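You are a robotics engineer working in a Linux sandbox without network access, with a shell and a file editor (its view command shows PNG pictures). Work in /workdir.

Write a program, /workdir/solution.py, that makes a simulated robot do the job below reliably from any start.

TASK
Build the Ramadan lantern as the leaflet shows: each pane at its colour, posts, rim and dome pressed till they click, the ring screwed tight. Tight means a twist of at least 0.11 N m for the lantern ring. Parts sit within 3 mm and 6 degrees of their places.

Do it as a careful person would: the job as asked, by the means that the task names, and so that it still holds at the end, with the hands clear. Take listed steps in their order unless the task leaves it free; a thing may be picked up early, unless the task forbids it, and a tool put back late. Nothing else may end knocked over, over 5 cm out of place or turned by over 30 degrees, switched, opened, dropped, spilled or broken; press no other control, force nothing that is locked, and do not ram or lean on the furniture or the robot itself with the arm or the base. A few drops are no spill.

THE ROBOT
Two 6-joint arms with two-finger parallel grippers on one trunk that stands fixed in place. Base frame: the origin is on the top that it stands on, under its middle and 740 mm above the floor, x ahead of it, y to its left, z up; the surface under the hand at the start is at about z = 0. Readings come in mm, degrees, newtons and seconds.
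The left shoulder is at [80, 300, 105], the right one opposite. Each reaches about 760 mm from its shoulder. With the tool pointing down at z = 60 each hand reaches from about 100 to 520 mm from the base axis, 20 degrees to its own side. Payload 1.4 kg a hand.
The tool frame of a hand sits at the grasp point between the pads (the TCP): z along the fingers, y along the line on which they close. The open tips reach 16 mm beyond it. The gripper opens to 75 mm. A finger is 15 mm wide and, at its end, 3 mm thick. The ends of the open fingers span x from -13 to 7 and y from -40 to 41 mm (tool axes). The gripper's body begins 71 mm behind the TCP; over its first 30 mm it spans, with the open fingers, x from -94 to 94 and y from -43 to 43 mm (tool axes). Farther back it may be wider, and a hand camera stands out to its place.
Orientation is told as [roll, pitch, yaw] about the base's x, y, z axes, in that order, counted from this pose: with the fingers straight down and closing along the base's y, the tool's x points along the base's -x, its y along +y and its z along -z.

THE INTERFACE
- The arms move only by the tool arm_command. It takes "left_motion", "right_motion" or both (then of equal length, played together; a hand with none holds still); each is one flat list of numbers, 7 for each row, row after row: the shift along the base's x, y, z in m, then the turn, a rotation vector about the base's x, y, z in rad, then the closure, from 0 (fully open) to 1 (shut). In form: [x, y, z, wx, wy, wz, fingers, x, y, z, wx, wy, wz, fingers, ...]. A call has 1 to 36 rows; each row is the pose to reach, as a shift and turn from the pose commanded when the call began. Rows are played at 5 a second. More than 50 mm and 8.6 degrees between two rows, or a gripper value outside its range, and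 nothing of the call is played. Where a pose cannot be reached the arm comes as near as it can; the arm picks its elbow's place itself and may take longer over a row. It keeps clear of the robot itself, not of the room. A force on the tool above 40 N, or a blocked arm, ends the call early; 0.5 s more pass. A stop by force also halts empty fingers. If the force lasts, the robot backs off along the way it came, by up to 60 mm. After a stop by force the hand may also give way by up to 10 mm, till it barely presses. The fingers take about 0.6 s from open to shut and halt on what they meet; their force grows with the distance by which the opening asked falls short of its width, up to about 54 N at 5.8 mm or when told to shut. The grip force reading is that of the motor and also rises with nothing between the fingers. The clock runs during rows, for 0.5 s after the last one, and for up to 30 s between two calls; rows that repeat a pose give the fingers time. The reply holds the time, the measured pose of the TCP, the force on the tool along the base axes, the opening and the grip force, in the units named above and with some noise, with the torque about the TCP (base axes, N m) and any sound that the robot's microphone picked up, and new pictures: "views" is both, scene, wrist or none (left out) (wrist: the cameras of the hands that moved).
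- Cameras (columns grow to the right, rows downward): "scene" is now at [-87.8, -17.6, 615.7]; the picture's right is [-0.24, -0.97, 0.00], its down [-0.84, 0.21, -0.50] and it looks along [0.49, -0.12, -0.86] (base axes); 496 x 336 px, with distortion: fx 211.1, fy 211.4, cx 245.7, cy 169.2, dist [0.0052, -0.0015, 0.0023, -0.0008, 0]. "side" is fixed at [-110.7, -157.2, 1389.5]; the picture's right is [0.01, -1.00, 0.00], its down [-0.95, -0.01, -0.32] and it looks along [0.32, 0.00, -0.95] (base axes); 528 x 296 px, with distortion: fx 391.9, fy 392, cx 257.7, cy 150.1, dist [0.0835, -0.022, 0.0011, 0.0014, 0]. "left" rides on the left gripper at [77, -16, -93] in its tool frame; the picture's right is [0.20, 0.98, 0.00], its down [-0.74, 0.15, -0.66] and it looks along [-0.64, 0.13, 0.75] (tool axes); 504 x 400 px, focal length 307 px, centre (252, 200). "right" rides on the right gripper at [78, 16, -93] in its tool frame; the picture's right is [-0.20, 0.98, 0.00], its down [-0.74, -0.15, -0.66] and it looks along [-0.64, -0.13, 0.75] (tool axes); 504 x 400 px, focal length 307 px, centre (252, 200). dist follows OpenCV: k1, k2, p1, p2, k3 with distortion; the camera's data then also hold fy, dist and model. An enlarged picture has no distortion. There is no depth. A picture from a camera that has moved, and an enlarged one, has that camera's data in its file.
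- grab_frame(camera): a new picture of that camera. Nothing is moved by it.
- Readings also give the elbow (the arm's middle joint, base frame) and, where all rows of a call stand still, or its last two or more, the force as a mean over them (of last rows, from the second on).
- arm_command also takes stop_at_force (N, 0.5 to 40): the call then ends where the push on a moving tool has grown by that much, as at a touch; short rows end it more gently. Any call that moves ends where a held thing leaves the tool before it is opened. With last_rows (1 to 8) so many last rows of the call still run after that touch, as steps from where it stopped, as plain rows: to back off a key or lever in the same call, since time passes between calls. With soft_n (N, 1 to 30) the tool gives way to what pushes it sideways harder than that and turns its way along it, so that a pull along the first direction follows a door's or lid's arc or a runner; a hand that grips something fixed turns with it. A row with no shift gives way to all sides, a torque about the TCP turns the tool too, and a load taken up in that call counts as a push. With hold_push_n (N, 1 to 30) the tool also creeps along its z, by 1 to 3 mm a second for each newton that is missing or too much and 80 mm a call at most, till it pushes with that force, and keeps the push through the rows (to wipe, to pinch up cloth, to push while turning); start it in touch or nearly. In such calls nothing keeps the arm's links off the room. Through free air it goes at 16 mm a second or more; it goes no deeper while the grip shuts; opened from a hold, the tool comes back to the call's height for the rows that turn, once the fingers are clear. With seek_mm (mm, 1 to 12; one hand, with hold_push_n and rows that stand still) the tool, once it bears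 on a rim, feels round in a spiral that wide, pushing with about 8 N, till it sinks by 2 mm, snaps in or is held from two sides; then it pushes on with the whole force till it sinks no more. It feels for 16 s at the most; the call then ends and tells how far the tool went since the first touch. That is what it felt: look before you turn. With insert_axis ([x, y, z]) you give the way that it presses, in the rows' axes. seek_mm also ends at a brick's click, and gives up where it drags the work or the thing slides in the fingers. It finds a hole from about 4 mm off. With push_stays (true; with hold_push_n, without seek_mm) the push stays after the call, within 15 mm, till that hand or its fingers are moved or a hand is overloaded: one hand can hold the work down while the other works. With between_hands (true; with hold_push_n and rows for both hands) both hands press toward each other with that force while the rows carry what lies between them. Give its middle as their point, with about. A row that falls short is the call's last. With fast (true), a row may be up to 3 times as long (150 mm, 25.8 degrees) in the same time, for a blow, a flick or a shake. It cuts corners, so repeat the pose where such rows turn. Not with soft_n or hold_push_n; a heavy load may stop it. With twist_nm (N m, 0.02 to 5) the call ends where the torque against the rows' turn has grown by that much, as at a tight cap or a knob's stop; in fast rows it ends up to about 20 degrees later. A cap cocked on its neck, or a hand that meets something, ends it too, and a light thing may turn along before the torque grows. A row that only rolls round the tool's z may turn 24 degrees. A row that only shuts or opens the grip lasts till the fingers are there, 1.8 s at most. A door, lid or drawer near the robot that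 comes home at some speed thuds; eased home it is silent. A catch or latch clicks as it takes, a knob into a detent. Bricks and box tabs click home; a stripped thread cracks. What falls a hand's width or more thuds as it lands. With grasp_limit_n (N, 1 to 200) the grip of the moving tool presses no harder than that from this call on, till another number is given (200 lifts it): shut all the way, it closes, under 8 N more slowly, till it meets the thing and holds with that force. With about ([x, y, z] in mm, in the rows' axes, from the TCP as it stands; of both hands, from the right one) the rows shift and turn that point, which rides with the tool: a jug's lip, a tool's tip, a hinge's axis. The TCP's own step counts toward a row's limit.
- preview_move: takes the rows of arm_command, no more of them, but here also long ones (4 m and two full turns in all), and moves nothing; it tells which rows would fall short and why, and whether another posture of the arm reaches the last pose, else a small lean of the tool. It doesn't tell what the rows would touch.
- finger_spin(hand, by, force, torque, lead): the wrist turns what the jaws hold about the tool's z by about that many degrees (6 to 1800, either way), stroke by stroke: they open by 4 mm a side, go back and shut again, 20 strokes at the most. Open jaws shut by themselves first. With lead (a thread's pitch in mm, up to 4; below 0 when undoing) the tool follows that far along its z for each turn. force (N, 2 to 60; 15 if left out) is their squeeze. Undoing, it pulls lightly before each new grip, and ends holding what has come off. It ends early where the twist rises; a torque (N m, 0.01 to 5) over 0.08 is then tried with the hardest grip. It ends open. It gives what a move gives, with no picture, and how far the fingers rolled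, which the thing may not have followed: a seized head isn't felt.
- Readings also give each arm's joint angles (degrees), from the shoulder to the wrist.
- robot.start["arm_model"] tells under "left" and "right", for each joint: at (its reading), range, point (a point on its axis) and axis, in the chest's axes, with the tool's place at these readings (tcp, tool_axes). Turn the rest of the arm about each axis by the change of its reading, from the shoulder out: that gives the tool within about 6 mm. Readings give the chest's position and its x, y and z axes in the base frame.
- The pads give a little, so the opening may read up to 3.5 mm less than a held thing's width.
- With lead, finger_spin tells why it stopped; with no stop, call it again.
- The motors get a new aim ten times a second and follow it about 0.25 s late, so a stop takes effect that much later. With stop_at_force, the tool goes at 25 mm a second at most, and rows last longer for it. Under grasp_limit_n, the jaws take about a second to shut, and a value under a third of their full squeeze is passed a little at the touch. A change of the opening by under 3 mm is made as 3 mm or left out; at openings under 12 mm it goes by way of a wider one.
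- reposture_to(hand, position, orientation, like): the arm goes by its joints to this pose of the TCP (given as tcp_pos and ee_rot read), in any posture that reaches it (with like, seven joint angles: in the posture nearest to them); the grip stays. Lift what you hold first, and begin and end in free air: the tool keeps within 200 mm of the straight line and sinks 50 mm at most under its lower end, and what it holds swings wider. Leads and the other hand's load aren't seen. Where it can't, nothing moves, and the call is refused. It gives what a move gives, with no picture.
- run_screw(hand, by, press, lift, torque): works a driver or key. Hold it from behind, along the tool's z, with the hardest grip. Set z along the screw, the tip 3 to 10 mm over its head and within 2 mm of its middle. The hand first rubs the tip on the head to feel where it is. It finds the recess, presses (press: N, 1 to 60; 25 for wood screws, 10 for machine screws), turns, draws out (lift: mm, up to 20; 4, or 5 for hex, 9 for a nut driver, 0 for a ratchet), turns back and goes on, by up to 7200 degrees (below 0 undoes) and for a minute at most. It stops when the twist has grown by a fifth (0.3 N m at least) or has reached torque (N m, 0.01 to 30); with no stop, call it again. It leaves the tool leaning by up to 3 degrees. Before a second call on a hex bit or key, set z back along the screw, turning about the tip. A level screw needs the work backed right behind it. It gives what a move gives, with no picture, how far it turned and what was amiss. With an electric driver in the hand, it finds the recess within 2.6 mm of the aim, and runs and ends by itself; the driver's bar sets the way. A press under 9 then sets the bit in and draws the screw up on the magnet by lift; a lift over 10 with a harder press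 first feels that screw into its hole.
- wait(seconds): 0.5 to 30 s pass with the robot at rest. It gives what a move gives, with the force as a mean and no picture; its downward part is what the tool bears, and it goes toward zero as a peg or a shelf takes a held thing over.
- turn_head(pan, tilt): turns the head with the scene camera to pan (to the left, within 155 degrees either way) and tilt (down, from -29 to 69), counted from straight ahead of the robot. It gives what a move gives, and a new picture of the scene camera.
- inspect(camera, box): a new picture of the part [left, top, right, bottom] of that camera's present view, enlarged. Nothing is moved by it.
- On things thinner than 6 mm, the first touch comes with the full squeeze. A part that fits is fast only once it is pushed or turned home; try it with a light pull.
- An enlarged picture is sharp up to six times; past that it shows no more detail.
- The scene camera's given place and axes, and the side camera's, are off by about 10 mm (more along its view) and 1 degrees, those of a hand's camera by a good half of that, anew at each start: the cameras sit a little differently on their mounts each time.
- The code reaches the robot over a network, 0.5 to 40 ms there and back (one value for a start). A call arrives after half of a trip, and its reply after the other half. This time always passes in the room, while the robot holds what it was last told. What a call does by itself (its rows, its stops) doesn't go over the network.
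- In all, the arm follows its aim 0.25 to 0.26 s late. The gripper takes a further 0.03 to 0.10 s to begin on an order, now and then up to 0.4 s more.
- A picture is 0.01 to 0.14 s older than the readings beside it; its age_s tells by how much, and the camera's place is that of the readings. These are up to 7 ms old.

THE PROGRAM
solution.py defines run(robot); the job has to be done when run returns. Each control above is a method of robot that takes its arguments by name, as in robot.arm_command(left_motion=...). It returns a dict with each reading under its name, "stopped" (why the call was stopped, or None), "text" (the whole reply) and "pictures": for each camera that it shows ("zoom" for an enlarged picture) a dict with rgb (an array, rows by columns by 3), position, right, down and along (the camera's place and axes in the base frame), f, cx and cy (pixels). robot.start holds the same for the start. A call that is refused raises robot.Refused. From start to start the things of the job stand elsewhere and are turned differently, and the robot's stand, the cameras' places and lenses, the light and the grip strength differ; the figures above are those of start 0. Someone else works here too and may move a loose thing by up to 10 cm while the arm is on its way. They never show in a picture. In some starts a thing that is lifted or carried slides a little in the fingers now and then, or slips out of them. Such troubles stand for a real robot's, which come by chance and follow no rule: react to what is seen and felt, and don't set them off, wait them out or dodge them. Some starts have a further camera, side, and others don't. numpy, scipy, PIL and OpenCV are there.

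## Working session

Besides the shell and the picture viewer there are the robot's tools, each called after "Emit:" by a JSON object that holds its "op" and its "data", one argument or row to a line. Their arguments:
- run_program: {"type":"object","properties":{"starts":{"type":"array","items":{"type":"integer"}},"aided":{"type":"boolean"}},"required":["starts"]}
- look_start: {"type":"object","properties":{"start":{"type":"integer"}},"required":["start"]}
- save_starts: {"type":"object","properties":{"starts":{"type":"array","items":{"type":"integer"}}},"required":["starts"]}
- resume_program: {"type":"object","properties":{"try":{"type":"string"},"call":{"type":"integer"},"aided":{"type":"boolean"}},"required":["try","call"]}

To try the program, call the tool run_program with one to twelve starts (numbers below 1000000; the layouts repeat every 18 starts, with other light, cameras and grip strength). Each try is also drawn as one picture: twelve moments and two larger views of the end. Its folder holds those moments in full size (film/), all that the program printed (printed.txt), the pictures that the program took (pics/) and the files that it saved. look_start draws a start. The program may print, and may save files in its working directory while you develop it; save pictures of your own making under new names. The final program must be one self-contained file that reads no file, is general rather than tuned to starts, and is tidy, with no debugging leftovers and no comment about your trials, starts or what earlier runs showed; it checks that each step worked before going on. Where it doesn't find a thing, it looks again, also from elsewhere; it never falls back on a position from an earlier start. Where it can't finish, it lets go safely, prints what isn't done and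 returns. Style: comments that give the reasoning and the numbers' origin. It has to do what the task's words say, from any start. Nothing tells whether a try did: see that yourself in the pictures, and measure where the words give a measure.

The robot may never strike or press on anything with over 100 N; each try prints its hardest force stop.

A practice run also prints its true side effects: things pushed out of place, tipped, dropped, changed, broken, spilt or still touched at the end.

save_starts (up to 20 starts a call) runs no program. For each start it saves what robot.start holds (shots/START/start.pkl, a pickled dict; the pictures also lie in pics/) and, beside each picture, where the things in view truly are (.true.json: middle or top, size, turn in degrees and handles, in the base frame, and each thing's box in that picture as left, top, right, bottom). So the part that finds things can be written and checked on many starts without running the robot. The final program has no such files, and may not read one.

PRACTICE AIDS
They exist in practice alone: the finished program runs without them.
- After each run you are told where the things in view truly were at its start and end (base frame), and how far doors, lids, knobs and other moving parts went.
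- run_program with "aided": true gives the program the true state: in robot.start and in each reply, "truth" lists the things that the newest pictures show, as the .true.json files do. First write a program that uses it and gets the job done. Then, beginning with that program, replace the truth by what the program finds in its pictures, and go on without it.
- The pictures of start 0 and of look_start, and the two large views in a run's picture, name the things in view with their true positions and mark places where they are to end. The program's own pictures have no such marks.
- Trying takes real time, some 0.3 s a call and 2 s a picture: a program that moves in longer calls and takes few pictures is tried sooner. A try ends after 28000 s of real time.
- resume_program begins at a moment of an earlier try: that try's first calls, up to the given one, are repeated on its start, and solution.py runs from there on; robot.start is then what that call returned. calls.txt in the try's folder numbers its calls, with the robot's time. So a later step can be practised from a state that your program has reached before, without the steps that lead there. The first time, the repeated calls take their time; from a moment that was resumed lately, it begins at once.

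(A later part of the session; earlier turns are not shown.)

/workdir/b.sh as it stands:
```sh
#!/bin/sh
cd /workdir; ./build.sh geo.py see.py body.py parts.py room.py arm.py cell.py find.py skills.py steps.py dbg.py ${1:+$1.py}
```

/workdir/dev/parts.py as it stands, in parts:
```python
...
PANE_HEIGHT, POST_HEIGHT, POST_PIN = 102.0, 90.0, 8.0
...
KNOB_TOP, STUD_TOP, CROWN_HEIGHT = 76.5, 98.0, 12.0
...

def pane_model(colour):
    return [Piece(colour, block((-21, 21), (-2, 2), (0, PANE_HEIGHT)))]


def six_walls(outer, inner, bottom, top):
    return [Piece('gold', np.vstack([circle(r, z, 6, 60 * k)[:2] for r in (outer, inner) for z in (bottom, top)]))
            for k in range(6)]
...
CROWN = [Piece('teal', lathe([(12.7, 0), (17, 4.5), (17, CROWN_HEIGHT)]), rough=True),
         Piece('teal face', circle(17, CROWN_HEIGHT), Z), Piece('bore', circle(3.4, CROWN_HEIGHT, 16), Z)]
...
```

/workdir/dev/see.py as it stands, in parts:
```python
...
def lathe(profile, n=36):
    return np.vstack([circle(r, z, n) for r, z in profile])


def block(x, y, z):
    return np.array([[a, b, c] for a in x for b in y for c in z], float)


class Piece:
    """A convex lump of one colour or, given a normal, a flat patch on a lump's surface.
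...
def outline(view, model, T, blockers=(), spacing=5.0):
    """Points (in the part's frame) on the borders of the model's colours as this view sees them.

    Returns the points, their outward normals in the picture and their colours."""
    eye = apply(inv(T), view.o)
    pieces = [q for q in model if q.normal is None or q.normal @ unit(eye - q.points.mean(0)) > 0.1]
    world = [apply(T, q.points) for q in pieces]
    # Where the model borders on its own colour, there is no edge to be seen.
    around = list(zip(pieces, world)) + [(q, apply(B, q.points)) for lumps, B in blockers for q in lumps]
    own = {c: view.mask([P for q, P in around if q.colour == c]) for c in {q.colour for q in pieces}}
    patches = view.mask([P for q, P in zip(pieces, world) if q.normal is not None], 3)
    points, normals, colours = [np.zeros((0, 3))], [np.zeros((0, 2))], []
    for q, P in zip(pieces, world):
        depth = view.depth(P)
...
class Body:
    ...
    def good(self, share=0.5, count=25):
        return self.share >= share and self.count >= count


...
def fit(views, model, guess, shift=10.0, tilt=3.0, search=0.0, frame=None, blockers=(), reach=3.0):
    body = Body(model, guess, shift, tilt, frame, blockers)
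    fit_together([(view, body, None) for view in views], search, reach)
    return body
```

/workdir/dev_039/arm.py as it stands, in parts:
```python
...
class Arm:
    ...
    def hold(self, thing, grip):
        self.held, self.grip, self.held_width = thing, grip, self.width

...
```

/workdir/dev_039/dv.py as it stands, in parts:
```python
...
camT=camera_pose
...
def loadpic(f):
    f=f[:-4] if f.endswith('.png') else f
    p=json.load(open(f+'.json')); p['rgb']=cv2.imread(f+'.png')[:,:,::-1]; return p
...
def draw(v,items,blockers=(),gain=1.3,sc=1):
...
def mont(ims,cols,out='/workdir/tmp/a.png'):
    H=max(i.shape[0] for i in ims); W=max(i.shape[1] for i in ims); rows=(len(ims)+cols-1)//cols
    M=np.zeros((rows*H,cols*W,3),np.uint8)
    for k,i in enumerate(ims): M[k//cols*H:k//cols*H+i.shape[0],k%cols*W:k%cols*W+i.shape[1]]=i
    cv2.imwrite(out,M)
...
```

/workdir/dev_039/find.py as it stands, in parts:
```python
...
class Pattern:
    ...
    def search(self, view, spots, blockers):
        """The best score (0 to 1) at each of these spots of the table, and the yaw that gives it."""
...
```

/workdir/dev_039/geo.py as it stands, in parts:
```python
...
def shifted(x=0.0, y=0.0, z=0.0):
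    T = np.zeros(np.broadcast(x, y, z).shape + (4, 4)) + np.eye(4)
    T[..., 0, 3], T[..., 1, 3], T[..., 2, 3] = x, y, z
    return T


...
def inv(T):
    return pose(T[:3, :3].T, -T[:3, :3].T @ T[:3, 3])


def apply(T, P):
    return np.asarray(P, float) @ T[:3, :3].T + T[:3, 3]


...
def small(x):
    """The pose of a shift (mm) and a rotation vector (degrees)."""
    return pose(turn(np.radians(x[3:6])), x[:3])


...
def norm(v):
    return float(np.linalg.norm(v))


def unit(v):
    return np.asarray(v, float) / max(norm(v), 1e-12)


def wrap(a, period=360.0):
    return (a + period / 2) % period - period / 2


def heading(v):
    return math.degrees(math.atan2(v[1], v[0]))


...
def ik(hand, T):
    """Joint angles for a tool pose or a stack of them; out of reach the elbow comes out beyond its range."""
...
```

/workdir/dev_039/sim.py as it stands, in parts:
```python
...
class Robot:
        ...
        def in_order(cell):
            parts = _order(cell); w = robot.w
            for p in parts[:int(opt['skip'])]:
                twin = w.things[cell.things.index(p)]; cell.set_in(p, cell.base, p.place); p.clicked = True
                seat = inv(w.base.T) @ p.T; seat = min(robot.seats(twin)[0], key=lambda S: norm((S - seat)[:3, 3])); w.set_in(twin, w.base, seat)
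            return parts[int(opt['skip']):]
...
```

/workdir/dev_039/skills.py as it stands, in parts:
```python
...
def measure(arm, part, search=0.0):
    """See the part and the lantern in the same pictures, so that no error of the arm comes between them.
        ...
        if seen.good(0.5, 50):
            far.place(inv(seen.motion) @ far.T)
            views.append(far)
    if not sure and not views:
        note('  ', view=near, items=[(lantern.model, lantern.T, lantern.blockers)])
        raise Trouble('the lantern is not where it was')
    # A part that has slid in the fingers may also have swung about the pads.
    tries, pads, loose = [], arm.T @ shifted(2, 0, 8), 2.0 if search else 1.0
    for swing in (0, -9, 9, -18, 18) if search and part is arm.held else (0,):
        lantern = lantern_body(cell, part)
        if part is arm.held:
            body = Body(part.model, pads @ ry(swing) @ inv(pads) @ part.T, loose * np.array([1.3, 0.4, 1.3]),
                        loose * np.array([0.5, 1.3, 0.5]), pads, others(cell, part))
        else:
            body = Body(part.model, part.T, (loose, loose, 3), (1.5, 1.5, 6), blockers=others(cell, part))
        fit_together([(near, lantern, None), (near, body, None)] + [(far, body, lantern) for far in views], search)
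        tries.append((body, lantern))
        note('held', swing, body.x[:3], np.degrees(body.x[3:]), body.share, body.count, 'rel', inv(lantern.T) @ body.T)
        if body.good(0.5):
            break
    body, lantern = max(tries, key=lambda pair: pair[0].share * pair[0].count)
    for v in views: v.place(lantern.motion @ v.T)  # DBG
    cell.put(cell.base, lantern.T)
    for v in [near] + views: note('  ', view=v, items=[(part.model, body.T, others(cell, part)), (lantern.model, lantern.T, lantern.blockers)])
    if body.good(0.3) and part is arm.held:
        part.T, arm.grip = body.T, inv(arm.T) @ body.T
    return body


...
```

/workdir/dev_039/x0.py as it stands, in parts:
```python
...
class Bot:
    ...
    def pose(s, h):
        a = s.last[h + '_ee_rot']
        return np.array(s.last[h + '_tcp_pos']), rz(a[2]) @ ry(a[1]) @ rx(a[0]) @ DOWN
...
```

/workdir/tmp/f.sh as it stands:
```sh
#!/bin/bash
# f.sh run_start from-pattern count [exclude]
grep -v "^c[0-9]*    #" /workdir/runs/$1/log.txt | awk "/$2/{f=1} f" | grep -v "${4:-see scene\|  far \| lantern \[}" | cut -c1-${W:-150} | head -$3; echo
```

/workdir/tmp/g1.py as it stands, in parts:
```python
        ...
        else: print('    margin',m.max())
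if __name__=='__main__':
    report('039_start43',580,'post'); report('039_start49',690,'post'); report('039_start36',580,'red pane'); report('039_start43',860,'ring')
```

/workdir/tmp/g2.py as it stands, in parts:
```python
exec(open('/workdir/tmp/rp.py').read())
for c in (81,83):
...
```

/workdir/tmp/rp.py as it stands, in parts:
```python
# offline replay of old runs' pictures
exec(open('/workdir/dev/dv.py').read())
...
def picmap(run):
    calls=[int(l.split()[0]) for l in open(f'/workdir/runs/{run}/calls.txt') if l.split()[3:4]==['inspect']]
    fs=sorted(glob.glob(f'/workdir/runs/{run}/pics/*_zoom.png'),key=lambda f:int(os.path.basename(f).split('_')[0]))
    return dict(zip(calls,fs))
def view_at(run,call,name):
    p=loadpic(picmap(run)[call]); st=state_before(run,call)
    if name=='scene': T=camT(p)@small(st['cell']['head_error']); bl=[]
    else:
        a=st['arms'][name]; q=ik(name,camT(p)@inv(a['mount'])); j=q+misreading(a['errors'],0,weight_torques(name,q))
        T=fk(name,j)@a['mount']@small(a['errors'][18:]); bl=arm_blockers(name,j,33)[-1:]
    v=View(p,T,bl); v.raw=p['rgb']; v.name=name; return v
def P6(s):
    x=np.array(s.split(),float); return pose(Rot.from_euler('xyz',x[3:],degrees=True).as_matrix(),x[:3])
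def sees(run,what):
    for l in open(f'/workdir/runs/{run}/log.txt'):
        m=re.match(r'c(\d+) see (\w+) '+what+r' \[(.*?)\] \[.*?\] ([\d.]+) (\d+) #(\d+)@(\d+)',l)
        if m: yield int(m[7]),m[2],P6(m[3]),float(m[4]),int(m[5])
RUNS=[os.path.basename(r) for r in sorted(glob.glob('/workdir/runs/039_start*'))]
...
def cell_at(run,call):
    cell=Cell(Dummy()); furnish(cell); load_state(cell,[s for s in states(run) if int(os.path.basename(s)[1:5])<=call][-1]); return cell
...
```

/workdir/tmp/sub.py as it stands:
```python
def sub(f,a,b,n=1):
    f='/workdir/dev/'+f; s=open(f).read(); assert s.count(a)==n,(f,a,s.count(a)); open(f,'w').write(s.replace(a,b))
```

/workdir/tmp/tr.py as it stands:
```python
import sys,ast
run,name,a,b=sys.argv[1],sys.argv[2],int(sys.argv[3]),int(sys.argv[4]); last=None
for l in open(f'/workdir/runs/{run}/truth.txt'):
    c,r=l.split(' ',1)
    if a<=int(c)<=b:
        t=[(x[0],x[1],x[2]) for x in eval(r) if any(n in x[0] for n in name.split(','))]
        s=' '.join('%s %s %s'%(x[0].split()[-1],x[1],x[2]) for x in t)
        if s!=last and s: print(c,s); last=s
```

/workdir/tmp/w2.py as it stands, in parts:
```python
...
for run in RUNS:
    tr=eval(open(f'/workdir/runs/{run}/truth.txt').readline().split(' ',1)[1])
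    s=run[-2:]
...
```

```bash
cd /workdir && cat > tmp/bm.py <<'EOF'
# benchmark of measure() on run 039's pictures: bm.py name [runs]  -> error of (part middle - base) against the truth
exec(open('/workdir/tmp/rp.py').read())
NOTES=[]
def note(*a,**k): NOTES.append((a,k))
class Fake(Dummy):
    def inspect(self,camera,box): return {'pictures':{'zoom':loadpic(picmap(self.run)[self.queue[camera]])}}
def truth_at(run):
    out={}
    for l in open(f'/workdir/runs/{run}/truth.txt'):
        c,r=l.split(' ',1); out[int(c)]=r
    return out
def episodes(run,what):
    ep=None; g=None
    for l in open(f'/workdir/runs/{run}/log.txt'):
        c=int(l.split()[0][1:]); w=l.split()[1:]
        if not w: continue
        if w[0] in('=====','LEFT'):
            if ep and ep['m']: yield ep
            if w[0]=='LEFT' and ep and ep['m']: ep['m'].pop()
            ep=None
        m=re.match(r'c\d+ grasp (.*) [\d.]+ (left|right) \[(.*?)\]',l)
        if m: g=(m[1],m[2],P6(m[3]))
        if w[:2]==['at','grasp']: off=np.array(re.search(r'\[(.*)\]',l)[1].split(),float)
        if w[0]=='lifted' and what in g[0]: ep=dict(call=c,name=g[0],hand=g[1],grip=small(off*[1,0,1,0,1,0])@inv(g[2]),width=float(w[1]),m=[])
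        if ep and w[0]=='lantern': ep['m'].append({ep['hand']:c,'old':[]})
        if ep and w[0]=='far': ep['m'][-1][w[1]]=c
        if ep and w[0]=='held': ep['m'][-1]['old'].append(l)
def run_ep(run,ep,TR,limit=3,ims=None):
    cell=cell_at(run,ep['call']); cell.robot=Fake(); cell.robot.run=run
    for k in cell.lens: cell.lens[k]['rgb']=np.zeros((336,496,0) if k=='scene' else (400,504,0))
    arm=cell.arms[ep['hand']]
    cands=[p for p in in_order(cell) if ep['name'].split()[-1] in p.name and p.holder is not cell.base]
    part=[p for p in cands if p.name==ep['name']][0]; part.holder=None; arm.width=ep['width']; arm.hold(part,ep['grip']); res=[]
    for k,m in enumerate(ep['m'][:limit]):
        cell.robot.queue=m; o=arm.other
        for a in (arm,o):
            a.lag=np.zeros(6); a.push=np.zeros(6)
            a.q=ik(a.hand,camT(loadpic(picmap(run)[m[a.hand]]))@inv(a.mount)) if a.hand in m else np.array([0,-22,62,80,0,0.])
        globals()['facing']=lambda *a: o.hand in m
        part.T=arm.T@arm.grip; NOTES.clear(); t=time.time()
        try: b=measure(arm,part,0 if k else 6)
        except Trouble as e: res.append(str(e)); continue
        T=eval(TR[m[arm.hand]]); base=[x for x in T if 'base' in x[0]]; mine=apply(b.T,part.middle)-cell.base.T[:3,3]*(1,1,0)
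        near=[(norm(np.array(x[1])-base[0][1]+19*Z-mine),x) for x in T if ep['name'].split()[-1] in x[0]] if base else []
        if near and min(near)[0]<25:
            x=min(near)[1]; e=mine-(np.array(x[1])-base[0][1]+19*Z); dy=wrap(heading(b.T[:,0])-x[2],180) if 'pane' in ep['name'] else 0
        else: e,dy=np.full(3,np.nan),0
        res.append((m[arm.hand],e,dy,b.share,b.count,time.time()-t))
        if ims is not None:
            for a,kw in NOTES:
                if 'view' in kw and len(kw['items'])==2:
                    v=kw['view']; im=draw(v,[kw['items'][0][:2]],kw['items'][0][2]); cv2.putText(im,'%s %d'%(run[-2:],m[arm.hand]),(3,14),0,.5,(0,255,255)); ims.append(im)
    return res
if __name__=='__main__':
    what=sys.argv[1]; runs=[r for r in RUNS if len(sys.argv)<3 or r[-2:] in sys.argv[2].split(',')]; E=[]
    for run in runs:
        TR=truth_at(run)
        for ep in episodes(run,what):
            res=run_ep(run,ep,TR); res=[r for r in res if not isinstance(r,str)]
            if not res: continue
            r=res[-1]; E.append(np.r_[r[1],r[2],r[3],r[5]])
            if not(norm(r[1][:2])<1.6 and abs(r[1][2])<2 and abs(r[2])<2.5 and r[3]>0.6): print(run[-2:],ep['name'],' | '.join('c%d %s %.0f s%.2f'%(r[0],r[1].round(1),r[2],r[3]) for r in res),flush=True)
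    E=np.array(E); print(what,len(E),'rms',np.sqrt(np.nanmean(E[:,:4]**2,0)),'mean',np.nanmean(E,0),'share p10',np.percentile(E[:,4],10))
EOF
(timeout 550 python3 tmp/bm.py pane > tmp/bm_pane.txt 2>&1 &); timeout 550 python3 tmp/bm.py post > tmp/bm_post.txt 2>&1; sleep 5; tail -n 30 tmp/bm_pane.txt tmp/bm_post.txt | cut -c1-170
```

```text
==> tmp/bm_pane.txt <==
37 green pane c396 [ 0.7 -0.8 -0.4] -1 s0.58 | c400 [ 1.2 -1.3 -1.1] -1 s0.62 | c404 [ 0.7 -1.3 -0.5] -1 s0.60
37 green pane c432 [-0.3  1.4  0.8] -1 s0.81 | c436 [-0.6  1.5  2. ] -1 s0.78 | c446 [nan nan nan] 0 s0.41
37 blue pane c463 [ 1.   0.4 -0.2] -1 s0.55 | c467 [0.8 0.2 0.2] -1 s0.64 | c477 [nan nan nan] 0 s0.26
37 red pane c495 [0.4 2.3 0.8] -1 s0.90 | c499 [0.4 1.8 2.3] -1 s0.78 | c503 [0.1 2.1 2.8] -1 s0.83
39 green pane c169 [ 0.1  1.3 -0.3] 1 s0.66 | c172 [ 0.2  1.  -0.4] 2 s0.69 | c181 [nan nan nan] 0 s0.24
39 red pane c199 [ 1.2 -0.2  1.3] 1 s0.89 | c203 [ 1.3 -0.   0.8] 2 s0.88 | c213 [nan nan nan] 0 s0.66
39 blue pane c230 [ 0.2  0.8 -1.4] 2 s0.77 | c234 [ 0.5  0.5 -0.7] 2 s0.80 | c244 [nan nan nan] 0 s0.49
39 blue pane c261 [-0.   0.5  2.1] 1 s0.91 | c265 [ 0.6 -0.4  2. ] 1 s0.92 | c275 [nan nan nan] 0 s0.59
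39 red pane c291 [-1.   0.3  0.7] 2 s0.77 | c295 [-1.   0.9  0.8] 3 s0.59 | c299 [-0.7  1.1  0.6] 3 s0.69
39 green pane c327 [-0.3  1.2  2.7] 2 s0.77 | c331 [-0.4  0.4  2. ] 1 s0.86 | c335 [-0.2 -0.1  2.5] 2 s0.85
40 green pane c449 [1.5 0.1 1.7] 2 s0.92 | c453 [1.9 0.1 1.8] 2 s0.79 | c462 [nan nan nan] 0 s0.61
40 blue pane c478 [0.8 1.7 0.6] 2 s0.88 | c482 [1.4 1.2 0.5] 2 s0.83 | c487 [1.7 1.  0.4] 2 s0.80
40 red pane c540 [ 0.9 -0.3  1.7] 2 s0.85 | c544 [ 0.6 -1.2  1.4] 2 s0.72 | c549 [ 0.1 -0.8  2.8] 2 s0.81
40 green pane c646 [-0.5 -0.  -0.7] 1 s0.58 | c650 [-0.5  0.1 -0.8] 2 s0.60 | c660 [nan nan nan] 0 s0.07
43 red pane c156 [ 0.2 -0.2  1.6] -0 s0.89 | c160 [ 0.3 -0.8  1.5] 0 s0.80 | c169 [nan nan nan] 0 s0.68
43 blue pane c284 [ 1.6 -0.7  0.1] 1 s0.75 | c288 [ 1.7 -0.5 -0.5] 1 s0.84 | c298 [nan nan nan] 0 s0.45
43 red pane c369 [ 2.   0.9 -0.1] 2 s0.64 | c373 [ 1.7  0.3 -0.1] 1 s0.68 | c383 [ 1.6 -0.   0.3] 0 s0.65
46 red pane c256 [ 2.5 -1.2  0.9] 1 s0.90 | c260 [ 2.2 -1.   1.1] 1 s0.85 | c265 [ 1.9 -0.2  1.9] 1 s0.79
46 green pane c298 [ 0.5 -0.5 -0.9] 1 s0.67 | c302 [ 1.7 -0.7 -1.2] 1 s0.71 | c307 [ 1.8  1.1 -0.2] 1 s0.74
46 blue pane c366 [ 2.6 -0.8 -2.6] 1 s0.73 | c370 [ 2.6 -0.3 -1.7] 1 s0.72 | c375 [ 1.9 -0.6 -1.8] 1 s0.84
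46 red pane c460 [ 2.  -0.5 -1.4] 1 s0.66 | c464 [ 2.1  0.3 -1.6] 2 s0.60 | c474 [nan nan nan] 0 s0.33
49 red pane c467 [0.9 0.3 1.6] 0 s0.91 | c471 [ 1.7 -0.1  0.4] 1 s0.87 | c481 [nan nan nan] 0 s0.65
49 green pane c497 [ 0.9  1.8 -0.2] 1 s0.66 | c501 [1.  1.  0.6] 1 s0.71 | c511 [nan nan nan] 0 s0.34
49 blue pane c564 [ 0.7  0.1 -0.2] 0 s0.72 | c568 [ 1.1  0.2 -0.8] 0 s0.76 | c578 [nan nan nan] 0 s0.39
49 red pane c633 [-0.1 -0.   2.2] 1 s0.75 | c637 [-0.2  0.1  1.2] 1 s0.78 | c642 [0.  0.3 2.2] 1 s0.80
51 blue pane c193 [ 1.6 -1.3  1.1] 1 s0.91 | c197 [ 0.9 -1.1  0.3] 1 s0.83 | c207 [nan nan nan] 0 s0.18
51 red pane c224 [ 0.3 -0.5  1. ] 2 s0.59 | c228 [ 0.7 -0.2 -0. ] 1 s0.80 | c238 [nan nan nan] 0 s0.51
51 green pane c289 [ 0.8  0.4 -0.6] 0 s0.62 | c293 [ 0.7  0.1 -0.4] 1 s0.58 | c303 [-0.1  0.5 -0.4] 1 s0.57
51 red pane c337 [ 0.5 -0.   2.5] 1 s0.82 | c341 [ 0.7 -0.3  1.5] 0 s0.76 | c351 [nan nan nan] 0 s0.34
51 blue pane c369 [0.2 0.7 0.3] 1 s0.66 | c373 [-0.5 -0.3  0.9] 1 s0.77 | c383 [nan nan nan] 0 s0.23

==> tmp/bm_post.txt <==
39 post c402 [0.3 2.5 0.4] 0 s0.92 | c406 [0.2 1.5 0.3] 0 s0.89 | c416 [nan nan nan] 0 s0.47
40 post c683 [2.2 0.  1.6] 0 s0.99 | c686 [0.9 0.4 1.9] 0 s0.76 | c695 [nan nan nan] 0 s0.46
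40 post c748 [-0.1  2.4  0.5] 0 s0.88 | c752 [-0.   1.6  1.2] 0 s0.80 | c760 [nan nan nan] 0 s0.44
40 post c780 [-0.2 -0.9  0.4] 0 s0.86 | c783 [-0.6 -0.9  0.8] 0 s0.84 | c792 [nan nan nan] 0 s0.43
40 post c810 [-2.4 -0.9  4.9] 0 s0.87 | c814 [-1.1 -1.4  3.5] 0 s0.84 | c819 [-1.5 -0.8  2.7] 0 s0.69
40 post c853 [-1.8 -0.4  2.2] 0 s0.76 | c857 [-1.1  0.   3. ] 0 s0.64 | c862 [-1.6 -0.7  4.2] 0 s0.71
43 post c424 [ 1.7 -0.  -0.3] 0 s0.98 | c427 [ 1.2 -0.4 -0.6] 0 s0.89 | c436 [nan nan nan] 0 s0.14
43 post c457 [ 0.6 -0.2  2.6] 0 s0.85 | c461 [ 1.4 -0.   2.4] 0 s0.89 | c471 [nan nan nan] 0 s0.50
43 post c492 [ 0.9 -0.2  1.1] 0 s0.87 | c496 [ 0.3 -1.2  1.1] 0 s0.77 | c506 [nan nan nan] 0 s0.34
43 post c527 [0.8 0.3 2.1] 0 s0.90 | c531 [1.5 0.8 1.2] 0 s0.82 | c540 [nan nan nan] 0 s0.45
43 post c561 [0.4 0.5 1.6] 0 s0.63 | c565 [1.  0.3 2.2] 0 s0.92 | c575 [nan nan nan] 0 s0.40
43 post c604 [0.5 0.2 3.7] 0 s0.99 | c608 [ 0.7 -0.5  3.4] 0 s0.99 | c620 [nan nan nan] 0 s0.34
46 post c495 [ 2.9  0.1 -2.1] 0 s0.97 | c498 [ 2.2  0.1 -2.3] 0 s0.80 | c507 [nan nan nan] 0 s0.49
46 post c525 [2.1 0.1 0.5] 0 s0.66 | c528 [ 1.1 -1.3 -0.1] 0 s0.64 | c537 [ 0.7 -1.7 -0.1] 0 s0.57
46 post c621 [ 0.6 -1.7  0.1] 0 s0.89 | c624 [ 1.1 -1.  -0.1] 0 s0.88 | c633 [nan nan nan] 0 s0.46
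46 post c652 [ 2.7 -1.  -3.3] 0 s0.75 | c656 [ 3.8 -1.2 -3.1] 0 s0.85 | c666 [nan nan nan] 0 s0.45
46 post c686 [ 0.3 -1.   1.3] 0 s0.89 | c689 [0.7 0.1 0.8] 0 s0.51 | c698 [nan nan nan] 0 s0.46
49 post c671 [ 2.8 -0.2 -0.5] 0 s0.93 | c675 [1.3 0.3 0.4] 0 s0.78 | c685 [nan nan nan] 0 s0.21
49 post c816 [ 0.6  0.5 -0.4] 0 s0.94 | c820 [ 0.2  1.3 -0.3] 0 s0.89 | c831 [nan nan nan] 0 s0.33
49 post c851 [-1.  -0.5  1.5] 0 s0.88 | c855 [-0.1 -0.1  1.9] 0 s0.73 | c865 [nan nan nan] 0 s0.45
49 post c887 [ 1.1 -0.5  0.1] 0 s0.85 | c891 [ 1.  -0.8  0.2] 0 s0.79 | c902 [nan nan nan] 0 s0.31
49 post c922 [-1.2  0.9  1.9] 0 s0.85 | c925 [-3.   3.1  2.1] 0 s0.51 | c929 [-5.1  6.5  3. ] 0 s0.63
51 post c405 [ 3.5 -0.3  0.8] 0 s0.82 | c408 [3.  0.2 1.8] 0 s0.82 | c417 [nan nan nan] 0 s0.49
51 post c485 [1.3 0.1 1.7] 0 s0.86 | c489 [0.4 0.3 2. ] 0 s0.66 | c499 [0.6 1.4 2.3] 0 s0.60
53 post c557 [ 1.3 -0.1 -1. ] 0 s0.92 | c560 [ 0.7 -0.6 -0.6] 0 s0.84 | c570 [nan nan nan] 0 s0.47
53 post c589 [ 0.6  0.1 -0.7] 0 s0.92 | c593 [-0.2  0.2 -1.3] 0 s0.95 | c602 [nan nan nan] 0 s0.35
53 post c622 [-0.5 -0.2  2.6] 0 s0.88 | c626 [-0.7 -0.2  2.6] 0 s0.85 | c634 [nan nan nan] 0 s0.49
53 post c709 [ 0.1 -0.7  1.4] 0 s0.94 | c713 [ 0.  -1.7  1.6] 0 s0.90 | c718 [ 0.3 -1.1  2.1] 0 s0.90
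53 post c747 [-0.9 -0.5  0.5] 0 s0.79 | c751 [-0.5 -1.   1.8] 0 s0.90 | c761 [nan nan nan] 0 s0.38
post 48 rms [1.58 1.9  2.08 0.  ] mean [ 0.   -0.08  1.38  0.    0.55  0.45] share p10 0.32092764378478666
```

```bash
cd /workdir && python3 - <<'EOF'
s=open('tmp/bm.py').read()
s=s.replace("""            if ep and ep['m']: yield ep
            if w[0]=='LEFT' and ep and ep['m']: ep['m'].pop()
""","""            if w[0]=='LEFT' and ep and ep['m']: ep['m'].pop()
            if ep and ep['m']: yield ep
""")
s=s.replace("if not(norm(r[1][:2])<1.6 and abs(r[1][2])<2 and abs(r[2])<2.5 and r[3]>0.6)","if not(norm(r[1][:2])<2.4 and abs(r[1][2])<3.3 and abs(r[2])<3.2 and r[3]>0.6)")
s=s.replace("' | '.join('c%d %s %.0f s%.2f'%(r[0],r[1].round(1),r[2],r[3]) for r in res)","'c%d %s %.0f'%(r[0],r[1].round(1),r[2]),np.array([r[3] for r in res])")
open('tmp/bm.py','w').write(s)
EOF
cat > tmp/bm.sh <<'EOF'
#!/bin/bash
cd /workdir; for w in "$@"; do echo $w; done | xargs -P2 -I{} sh -c 'timeout 560 python3 tmp/bm.py {} > tmp/bm_{}.txt 2>&1'; for w in "$@"; do tail -n ${N:-14} tmp/bm_$w.txt | cut -c1-150; done
EOF
chmod +x tmp/bm.sh; tmp/bm.sh pane post rim dome crown ring candle
```

```text
36 green pane c651 [-0.3 -0.9  1.1] -0 [0.71 0.6 ]
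37 green pane c404 [ 0.7 -1.3 -0.5] -1 [0.58 0.62 0.6 ]
40 green pane c650 [-0.5  0.1 -0.8] 2 [0.58 0.6 ]
46 red pane c464 [ 2.1  0.3 -1.6] 2 [0.66 0.6 ]
51 green pane c303 [-0.1  0.5 -0.4] 1 [0.62 0.58 0.57]
53 green pane c358 [0.2 0.5 4.6] -0 [0.63 0.49 0.46]
pane 54 rms [0.96 0.75 1.56 1.21] mean [0.52 0.16 0.96 0.67 0.77 0.46] share p10 0.6007453416149068
36 post c854 [ 1.5 -2.1  1.8] 0 [0.89 0.94 0.95]
36 post c893 [ 0.5 -0.   4. ] 0 [0.91 0.88 0.94]
36 post c929 [ 0.9 -1.4  4.9] 0 [0.95 0.98]
37 post c653 [ 2.4 -1.1 -1.6] 0 [0.92 0.62 0.68]
40 post c862 [-1.6 -0.7  4.2] 0 [0.76 0.64 0.71]
43 post c608 [ 0.7 -0.5  3.4] 0 [0.99 0.99]
46 post c537 [ 0.7 -1.7 -0.1] 0 [0.66 0.64 0.57]
46 post c656 [ 3.8 -1.2 -3.1] 0 [0.75 0.85]
46 post c689 [0.7 0.1 0.8] 0 [0.89 0.51]
49 post c929 [-5.1  6.5  3. ] 0 [0.85 0.51 0.63]
51 post c408 [3.  0.2 1.8] 0 [0.82 0.82]
51 post c499 [0.6 1.4 2.3] 0 [0.86 0.66 0.6 ]
post 48 rms [1.39 1.36 1.94 0.  ] mean [ 0.46 -0.09  1.01  0.    0.81  0.44] share p10 0.6811111111111111
36 rim c972 [ 0.2 -2.9  2.2] 0 [0.89 0.83 0.74]
rim 6 rms [0.85 1.33 1.18 0.  ] mean [ 0.47 -0.94  0.8   0.    0.81  0.5 ] share p10 0.7633832029921795
36 dome c1012 [nan nan nan] 0 [0.79 0.82]
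43 dome c674 [nan nan nan] 0 [0.89 0.84]
53 dome c817 [nan nan nan] 0 [0.77 0.79]
/workdir/tmp/bm.py:63: RuntimeWarning: Mean of empty slice
  E=np.array(E); print(what,len(E),'rms',np.sqrt(np.nanmean(E[:,:4]**2,0)),'mean',np.nanmean(E,0),'share p10',np.percentile(E[:,4],10))
dome 3 rms [nan nan nan  0.] mean [ nan  nan  nan 0.   0.82 0.56] share p10 0.7995337995337995
43 crown c728 [-2.4 -2.4 -3.3] 0 [0.57 0.65 0.6 ]
53 crown c847 [-1.2 -2.2  1.4] 0 [0.96 0.69]
crown 3 rms [1.53 2.08 2.34 0.  ] mean [-1.15 -2.04 -0.01  0.    0.72  0.61] share p10 0.6206533192834562
36 ring c1081 [nan nan nan] 0 [0.7  0.73 0.67]
53 ring c923 [nan nan nan] 0 [0.69 0.73 0.4 ]
/workdir/tmp/bm.py:63: RuntimeWarning: Mean of empty slice
  E=np.array(E); print(what,len(E),'rms',np.sqrt(np.nanmean(E[:,:4]**2,0)),'mean',np.nanmean(E,0),'share p10',np.percentile(E[:,4],10))
ring 2 rms [nan nan nan  0.] mean [ nan  nan  nan 0.   0.53 0.61] share p10 0.42248062015503873
40 candle c177 [-2.6 -2.   2.2] 0 [0.32 0.33 0.33]
53 candle c202 [-0.9  6.   8.6] 0 [0.2  0.17 0.14]
candle 10 rms [0.99 2.07 2.93 0.  ] mean [-0.45  0.6   1.5   0.    0.76  0.54] share p10 0.31576354679802954
```

```bash
cd /workdir && cat tmp/sub.py && python3 - <<'EOF'
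import sys; sys.path.insert(0,'tmp')
from sub import sub
sub('parts.py','''def pane_model(colour):
    return [Piece(colour, block((-21, 21), (-2, 2), (0, PANE_HEIGHT)))]
''','''def pane_model(colour):
    """Seen at a grazing angle a pane mirrors the room, so each face is a patch that counts only where it shows well."""
    corners = block((-21, 21), (-2, 2), (0, PANE_HEIGHT))
    return [Piece(colour, corners, rough=True)] \\
        + [Piece(colour, corners[corners @ n == (corners @ n).max()], n) for n in (X, -X, Y, -Y, Z)]
''')
sub('see.py',"q.normal @ unit(eye - q.points.mean(0)) > 0.1]","q.normal @ unit(eye - q.points.mean(0)) > 0.18]")
sub('skills.py','''    for swing in (0, -9, 9, -18, 18) if search and part is arm.held else (0,):''','''    for swing in (0, -3, 3, -6, 6, -9, 9, -13, 13, -18, 18)[:11 if search else 5] if part is arm.held else (0,):''')
sub('skills.py','''        if body.good(0.5):
            break
    body, lantern = max''','''        if body.good(0.78):
            break
    body, lantern = max''')
EOF
N=9 tmp/bm.sh pane post crown
```

```text
def sub(f,a,b,n=1):
    f='/workdir/dev/'+f; s=open(f).read(); assert s.count(a)==n,(f,a,s.count(a)); open(f,'w').write(s.replace(a,b))
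37 red pane c503 [0.4 2.4 2.8] -1 [0.85 0.94 0.94]
39 green pane c335 [-0.4 -0.2  3.5] 1 [0.79 0.86 0.88]
43 red pane c383 [ 0.7 -0.2  0.5] -1 [0.69 0.61 0.58]
pane 54 rms [0.92 0.8  1.55 1.08] mean [0.33 0.01 1.05 0.23 0.89 0.53] share p10 0.7832390381895332
36 post c757 [-0.9 -2.4  1.1] 0 [0.96 0.71]
36 post c795 [-0.1 -2.   3.4] 0 [0.87 0.88 0.92]
36 post c854 [ 3.4 -3.1  2.2] 0 [0.88 0.98 0.91]
36 post c893 [0.1 0.1 4.2] 0 [0.9  0.82 0.9 ]
36 post c929 [ 1.1 -1.2  4.8] 0 [0.95 0.97]
40 post c862 [-2.4 -1.   4. ] 0 [0.8  0.8  0.79]
51 post c408 [3.  0.2 2. ] 0 [0.84 0.82]
51 post c499 [0.7 0.  2. ] 0 [0.86 0.7  0.6 ]
post 48 rms [1.22 1.03 1.89 0.  ] mean [ 0.49 -0.28  1.05  0.    0.83  0.61] share p10 0.7173149905123339
43 crown c728 [-2.1 -2.4  3.4] 0 [0.84 0.85 0.73]
crown 3 rms [1.35 1.95 2.35 0.  ] mean [-0.99 -1.92  2.18  0.    0.84  0.88] share p10 0.7522689075630252
```

```bash
cd /workdir && cat > tmp/bv.py <<'EOF'
# bv.py name run [call] : pictures of the replayed measures
import sys; argv=sys.argv; __name__='x'; exec(open('/workdir/tmp/bm.py').read())
what=argv[1]; run=[r for r in RUNS if r[-2:]==argv[2]][0]; TR=truth_at(run); ims=[]
_draw=draw
for ep in episodes(run,what):
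    if len(argv)<4 or any(m[ep['hand']]==int(argv[3]) for m in ep['m']):
        for r in run_ep(run,ep,TR,3,ims): print(r)
        break
mont(ims[-6:],3,'/workdir/tmp/o.png')
EOF
sed -i "s/im=draw(v,\[kw\['items'\]\[0\]\[:2\]\],kw\['items'\]\[0\]\[2\])/im=draw(v,[kw['items'][0][:2]],kw['items'][0][2]); v.raw=im[:,:,::-1]; im=draw(v,[kw['items'][1][:2]],kw['items'][1][2],gain=1)/" tmp/bm.py; python3 tmp/bv.py crown 43; tmp/f.sh 039_start43 "set_part crown 0" 200 "see scene\|  far \| lantern \[\|TEXT" | grep "peck\|rub\|lower\|TROU\|LEFT" | head -30
```

```text
(715, array([-2.26, -2.32,  3.44]), 0, 0.8360655737704918, 51, 1.6880788803100586)
(719, array([-1.94, -3.08,  3.51]), 0, 0.8450704225352113, 60, 0.5852060317993164)
(728, array([-2.14, -2.43,  3.37]), 0, 0.7285714285714285, 51, 1.248760461807251)
c724 peck [0 0.] 5.02 [0.5 0.7 -5.1 -0.2 -0 0.3] [0.9 1.8 1.4] 
c725 lowered [3.6 0.5 13.8 0.9 -3.2 -0.1] [-2 0.1 7.5] 
c733 peck [0 0.] 5.40 [-1.5 0.9 -6.1 0.1 0.4 -0.1] [0 0.1 -1.7] 
c734 lowered [2.3 0.4 13.6 0.9 -2.8 0.] [-0.1 0.6 6.9] 
c742 peck [2.5 0.] 4.67 [-2.5 1.8 -5.3 -0.2 0.7 -0.2] [0.6 1.6 1.1] 
c743 lowered [1.3 1.3 13.7 1 -2.6 -0.2] [-1.2 -0.6 6.3] 
c751 peck [-1.2 2.2] 4.72 [-1.9 -2.3 -5.4 0 0.2 -0.1] [0.4 0.3 1.7] 
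c752 lowered [2.9 0 14.2 0.6 -3.2 -0.1] [0.5 -1.2 7.1] 
c759 peck [-1.3 -2.2] 6.01 [-1.4 -0.6 -6 0.1 0.7 0.] [0.7 1.2 1.2] 
c760 lowered [-0.7 0.2 14.3 0.8 -2.9 0.2] [0.5 -0.4 5.6] 
c761 TROUBLE crown the crown finds no way into its place pecks:1706 < <genexpr>:2041 < set_crown:2041 < set_part:2240 < guarded:2343 
c775 peck [0 0.] 4.96 [0.2 1.3 -5 -0 -0.1 0.3] [0.5 0.3 0.5] 
c776 lowered [3.6 0.9 14.3 -0.2 -3.6 0.2] [0.1 -0.7 5.4] 
c784 peck [0 0.] 4.68 [0 2.7 -5.2 0.2 0.4 -0.1] [1 1.4 1.7] 
c785 lowered [3.8 1.4 13.9 0.4 -3.1 -0.2] [-0.7 0.4 6.3] 
c793 peck [2.5 0.] 5.09 [-1.9 1.9 -6.6 0.1 0.1 -0.1] [-0.2 -1.2 -0.3] 
c794 lowered [2.4 1.2 13.7 0.1 -3.3 -0.2] [-1 -1.3 6.] 
c807 peck [-1.2 2.2] 5.05 [-2.4 -2.1 -6.5 -0.1 0.4 -0.] [0.2 0.8 1.1] 
c808 lowered [3.6 -1.1 14.3 -0.2 -3.3 -0.] [-0.1 -0.5 6.1] 
c814 peck [-1.3 -2.2] 5.41 [1.6 -0.6 -6.1 0.1 0.5 -0.3] [1 1.1 1.3] 
c815 lowered [4.6 -0.5 14.4 -0.1 -3.5 -0.2] [0.2 -1.1 5.5] 
c816 TROUBLE crown the crown finds no way into its place pecks:1706 < <genexpr>:2041 < set_crown:2041 < set_part:2240 < guarded:2343 
c831 peck [0 0.] 3.87 [-0.6 -0.3 -4.2 -0 0.2 -0.1] [0.7 -0.4 0.9] 
c832 lowered [-0.9 -0.1 14.6 -0.1 -2.8 -0.1] [-1 -1 5.9] 
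c840 peck [0 0.] 5.17 [-1.6 -1.3 -6.5 0 0.5 -0.4] [1.6 1.6 0.7] 
c841 lowered [4.7 -0.7 13.5 -0.2 -3.3 -0.2] [1.1 -0.3 5.7] 
c854 peck [2.5 0.] 5.30 [-1.6 2.6 -5.6 -0.2 -0.1 -0.] [1.2 0.5 0.4] 
c855 lowered [-0.4 -0.4 -3.4 -0.2 0.2 0.1] [-0.5 2 1.] 
c860 LEFT crown [0.39 -0.31 0.34 -0.07 0.47 -0.99] 0.84 69 
c866 TROUBLE ring no hand can take the ring make_room:1936 < fetch:1989 < set_ring:2056 < set_part:2240 < guarded:2343 
```

View /workdir/tmp/o.png

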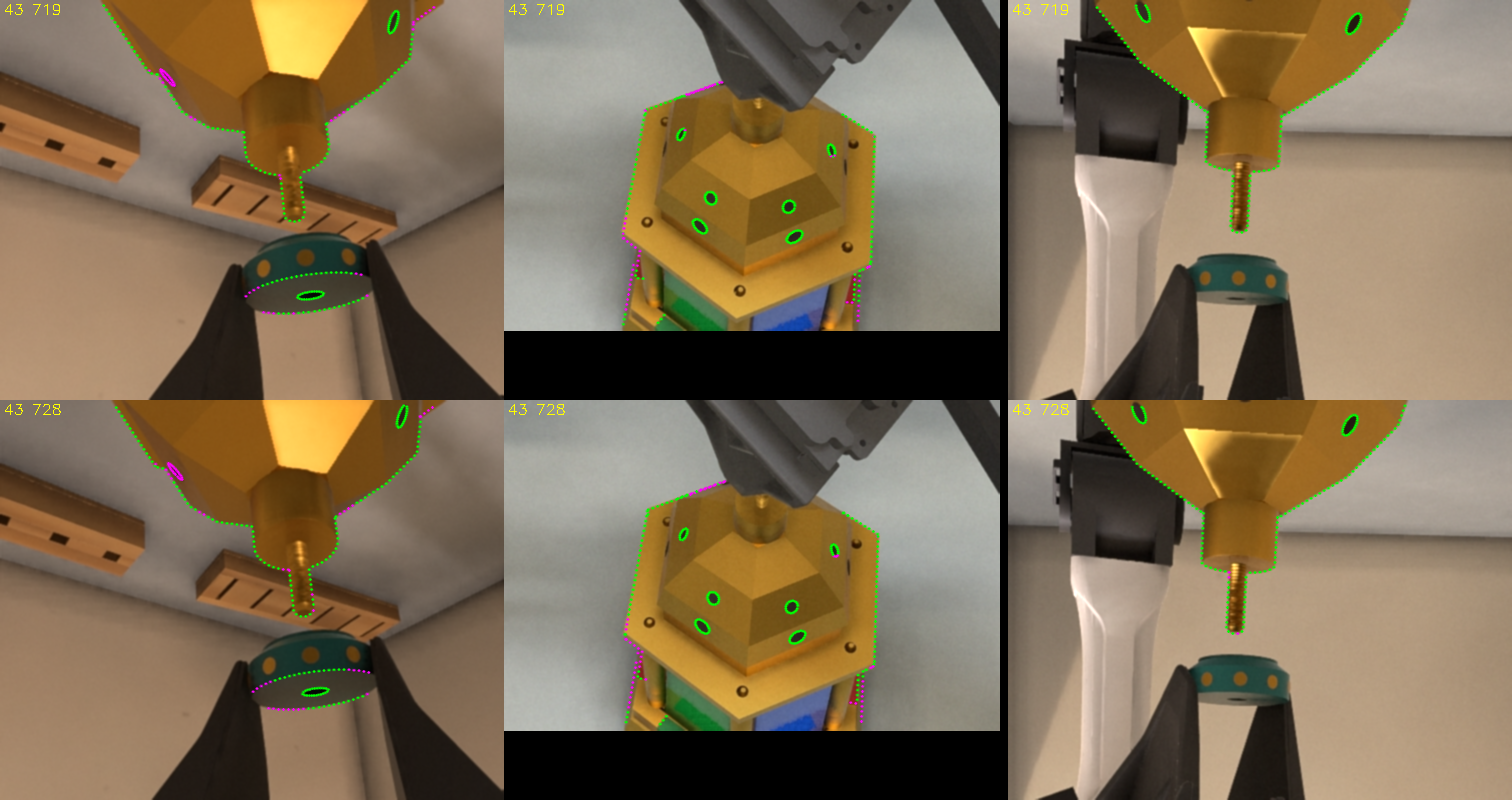

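```bash
cd /workdir && python3 - <<'EOF'
exec(open('/workdir/tmp/rp.py').read())
ims=[]
for run,c,box in (('039_start43',730,(160,230,320,340)),('039_start43',728,(220,200,400,340))):
    im=cv2.imread(picmap(run)[c])[box[1]:box[3],box[0]:box[2]]; ims.append(cv2.resize(np.clip(im*1.8,0,255).astype(np.uint8),None,fx=4,fy=4,interpolation=cv2.INTER_CUBIC))
mont(ims,2,'/workdir/tmp/o.png')
EOF
python3 tmp/tr.py 039_start43 "crown,base" 715 860 | cut -c1-100 | awk '{print $1,$8,$9,$10}' | tr '\n' ';' | cut -c1-1500
```

```text
715 [189.0, 0.0, 241.0];718 [183.0, -6.0, 239.0];722 [184.0, -7.0, 239.0];723 [185.0, -6.0, 238.0];724 [185.0, -5.0, 231.0];725 [187.0, -3.0, 229.0];726 [187.0, -3.0, 240.0];727 [185.0, -6.0, 239.0];731 [184.0, -5.0, 239.0];732 [185.0, -3.0, 239.0];733 [183.0, -5.0, 230.0];734 [185.0, -3.0, 229.0];735 [184.0, -5.0, 240.0];736 [181.0, -6.0, 238.0];740 [181.0, -5.0, 239.0];741 [182.0, -5.0, 239.0];742 [182.0, -5.0, 230.0];743 [184.0, -3.0, 229.0];744 [184.0, -4.0, 239.0];745 [185.0, -8.0, 238.0];749 [186.0, -9.0, 237.0];750 [186.0, -8.0, 240.0];751 [186.0, -7.0, 230.0];752 [188.0, -4.0, 229.0];753 [187.0, -3.0, 240.0];754 [188.0, -3.0, 240.0];758 [187.0, -3.0, 238.0];759 [185.0, -6.0, 229.0];760 [186.0, -6.0, 229.0];761 [183.0, -8.0, 239.0];762 [182.0, -7.0, 263.0];765 [184.0, -6.0, 240.0];769 [183.0, -9.0, 239.0];773 [184.0, -5.0, 239.0];774 [183.0, -6.0, 239.0];775 [182.0, -5.0, 230.0];776 [183.0, -3.0, 229.0];777 [184.0, -2.0, 239.0];778 [183.0, -6.0, 239.0];783 [184.0, -6.0, 239.0];784 [182.0, -3.0, 230.0];785 [184.0, -1.0, 229.0];786 [183.0, -2.0, 240.0];787 [181.0, -5.0, 239.0];791 [180.0, -6.0, 235.0];792 [181.0, -3.0, 242.0];793 [181.0, -5.0, 229.0];794 [183.0, -2.0, 229.0];795 [183.0, -3.0, 239.0];796 [183.0, -6.0, 238.0];800 [184.0, -7.0, 237.0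];801 [186.0, -8.0, 239.0];805 [186.0, -8.0, 238.0];806 [186.0, -7.0, 238.0];807 [185.0, -7.0, 229.0];808 [187.0, -2.0, 229.0];809 [186.0, -3.0, 238.0];810 [185.0, -4.0, 237.0];814 [185.0, -3.0, 229.0];815 [186.0, -1.0, 229.0];8
```

View /workdir/tmp/o.png

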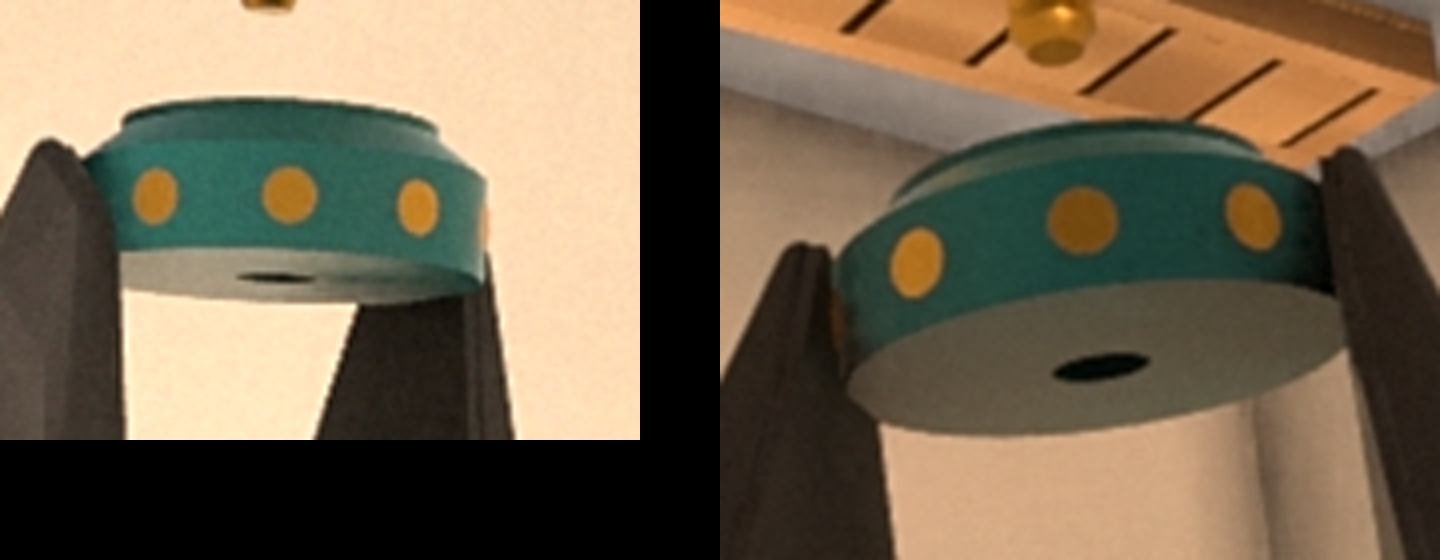

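```bash
cd /workdir && cat > tmp/cr.py <<'EOF'
exec(open('/workdir/tmp/rp.py').read())
NEW = [Piece('teal', lathe([(13, 1.5), (17, 4), (17, CROWN_HEIGHT)])), Piece('teal', lathe([(13.5, 0), (13.5, 1.5)]))]+CROWN[-2:]
ims=[]
for run in RUNS:
    for call,cam,T,share,count in sees(run,'crown'):
        if share<0.3: continue
        v=view_at(run,call,cam); out=[]
        for m in (CROWN,NEW):
            b=fit([v],m,shifted(1.5,-1,0.5)@T,(10,10,2),(.7,.7,.1),6,pose(p=T[:3,3])); out+=[round(b.share,2),b.count,(b.T-T)[:3,3].round(1)]
        if cam!='scene' or out[3]<0.6: print(run[-2:],call,cam,*out)
        if cam!='scene': ims.append(draw(v,[(NEW,b.T)]))
mont(ims[:8],4,'/workdir/tmp/o.png')
EOF
python3 tmp/cr.py
```

```text
36 665 scene 0.35 17 [-0.2  0.1  0.4] 0.25 17 [-0.2  0.1  0.4]
36 1032 right 1.0 116 [ 0.9 -0.   0.9] 0.96 157 [ 0.9 -0.1  0.8]
36 1034 right 1.0 123 [ 1.6 -0.2  1.5] 0.93 176 [ 2.  -0.3  1.3]
36 1036 right 1.0 186 [ 1.3 -0.2  1.1] 0.98 293 [ 2.4 -0.5  0.7]
37 385 scene 0.29 18 [-0.3  0.3  0.4] 0.34 29 [-0.5  0.9  0.4]
37 420 scene 0.32 20 [-0.2  0.1  0.4] 0.35 30 [-0.5  1.   0.4]
37 452 scene 0.25 16 [-3.9  6.1  0.3] 0.25 21 [-0.5  1.   0.4]
37 483 scene 0.17 11 [-0.3  0.2  0.4] 0.26 22 [-0.6  1.2  0.4]
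37 518 scene 0.29 18 [-0.4  0.7  0.4] 0.32 27 [-0.5  0.9  0.4]
40 435 scene 0.74 42 [-0.2  0.5  0.4] 0.52 46 [-0.2  0.5  0.4]
43 703 right 1.0 118 [ 0.6 -1.8  1.3] 0.96 157 [ 0.6 -1.8  1.3]
43 705 right 1.0 125 [ 0.7 -0.9  0.3] 0.93 178 [ 1.  -1.2  0.1]
43 707 right 1.0 202 [ 1.3 -0.5  1.5] 0.97 309 [ 2.4 -1.5  0.9]
45 89 scene 0.7 39 [-0.3  0.4  0.5] 0.49 41 [-0.4  0.4  0.5]
45 97 scene 0.64 36 [-0.3  0.4  0.5] 0.47 39 [-0.3  0.4  0.5]
45 105 scene 0.74 42 [-0.3  0.4  0.5] 0.52 44 [-0.3  0.4  0.5]
45 113 scene 0.74 42 [-0.2  0.4  0.5] 0.52 44 [-0.2  0.4  0.5]
51 357 scene 0.75 52 [-0.2  0.4  0.5] 0.55 54 [-0.2  0.4  0.5]
53 241 scene 0.27 13 [-0.   0.1  0.4] 0.25 17 [-1.7  2.1  0.3]
53 833 right 1.0 120 [ 0.9 -0.6  0.5] 0.89 146 [ 0.7 -0.6  0.8]
53 835 right 1.0 126 [ 0.4 -0.2  0.4] 0.94 181 [ 0.8 -0.2  0.2]
53 837 right 1.0 192 [0.4 0.8 0.6] 0.98 304 [1.3 0.7 0.2]
```

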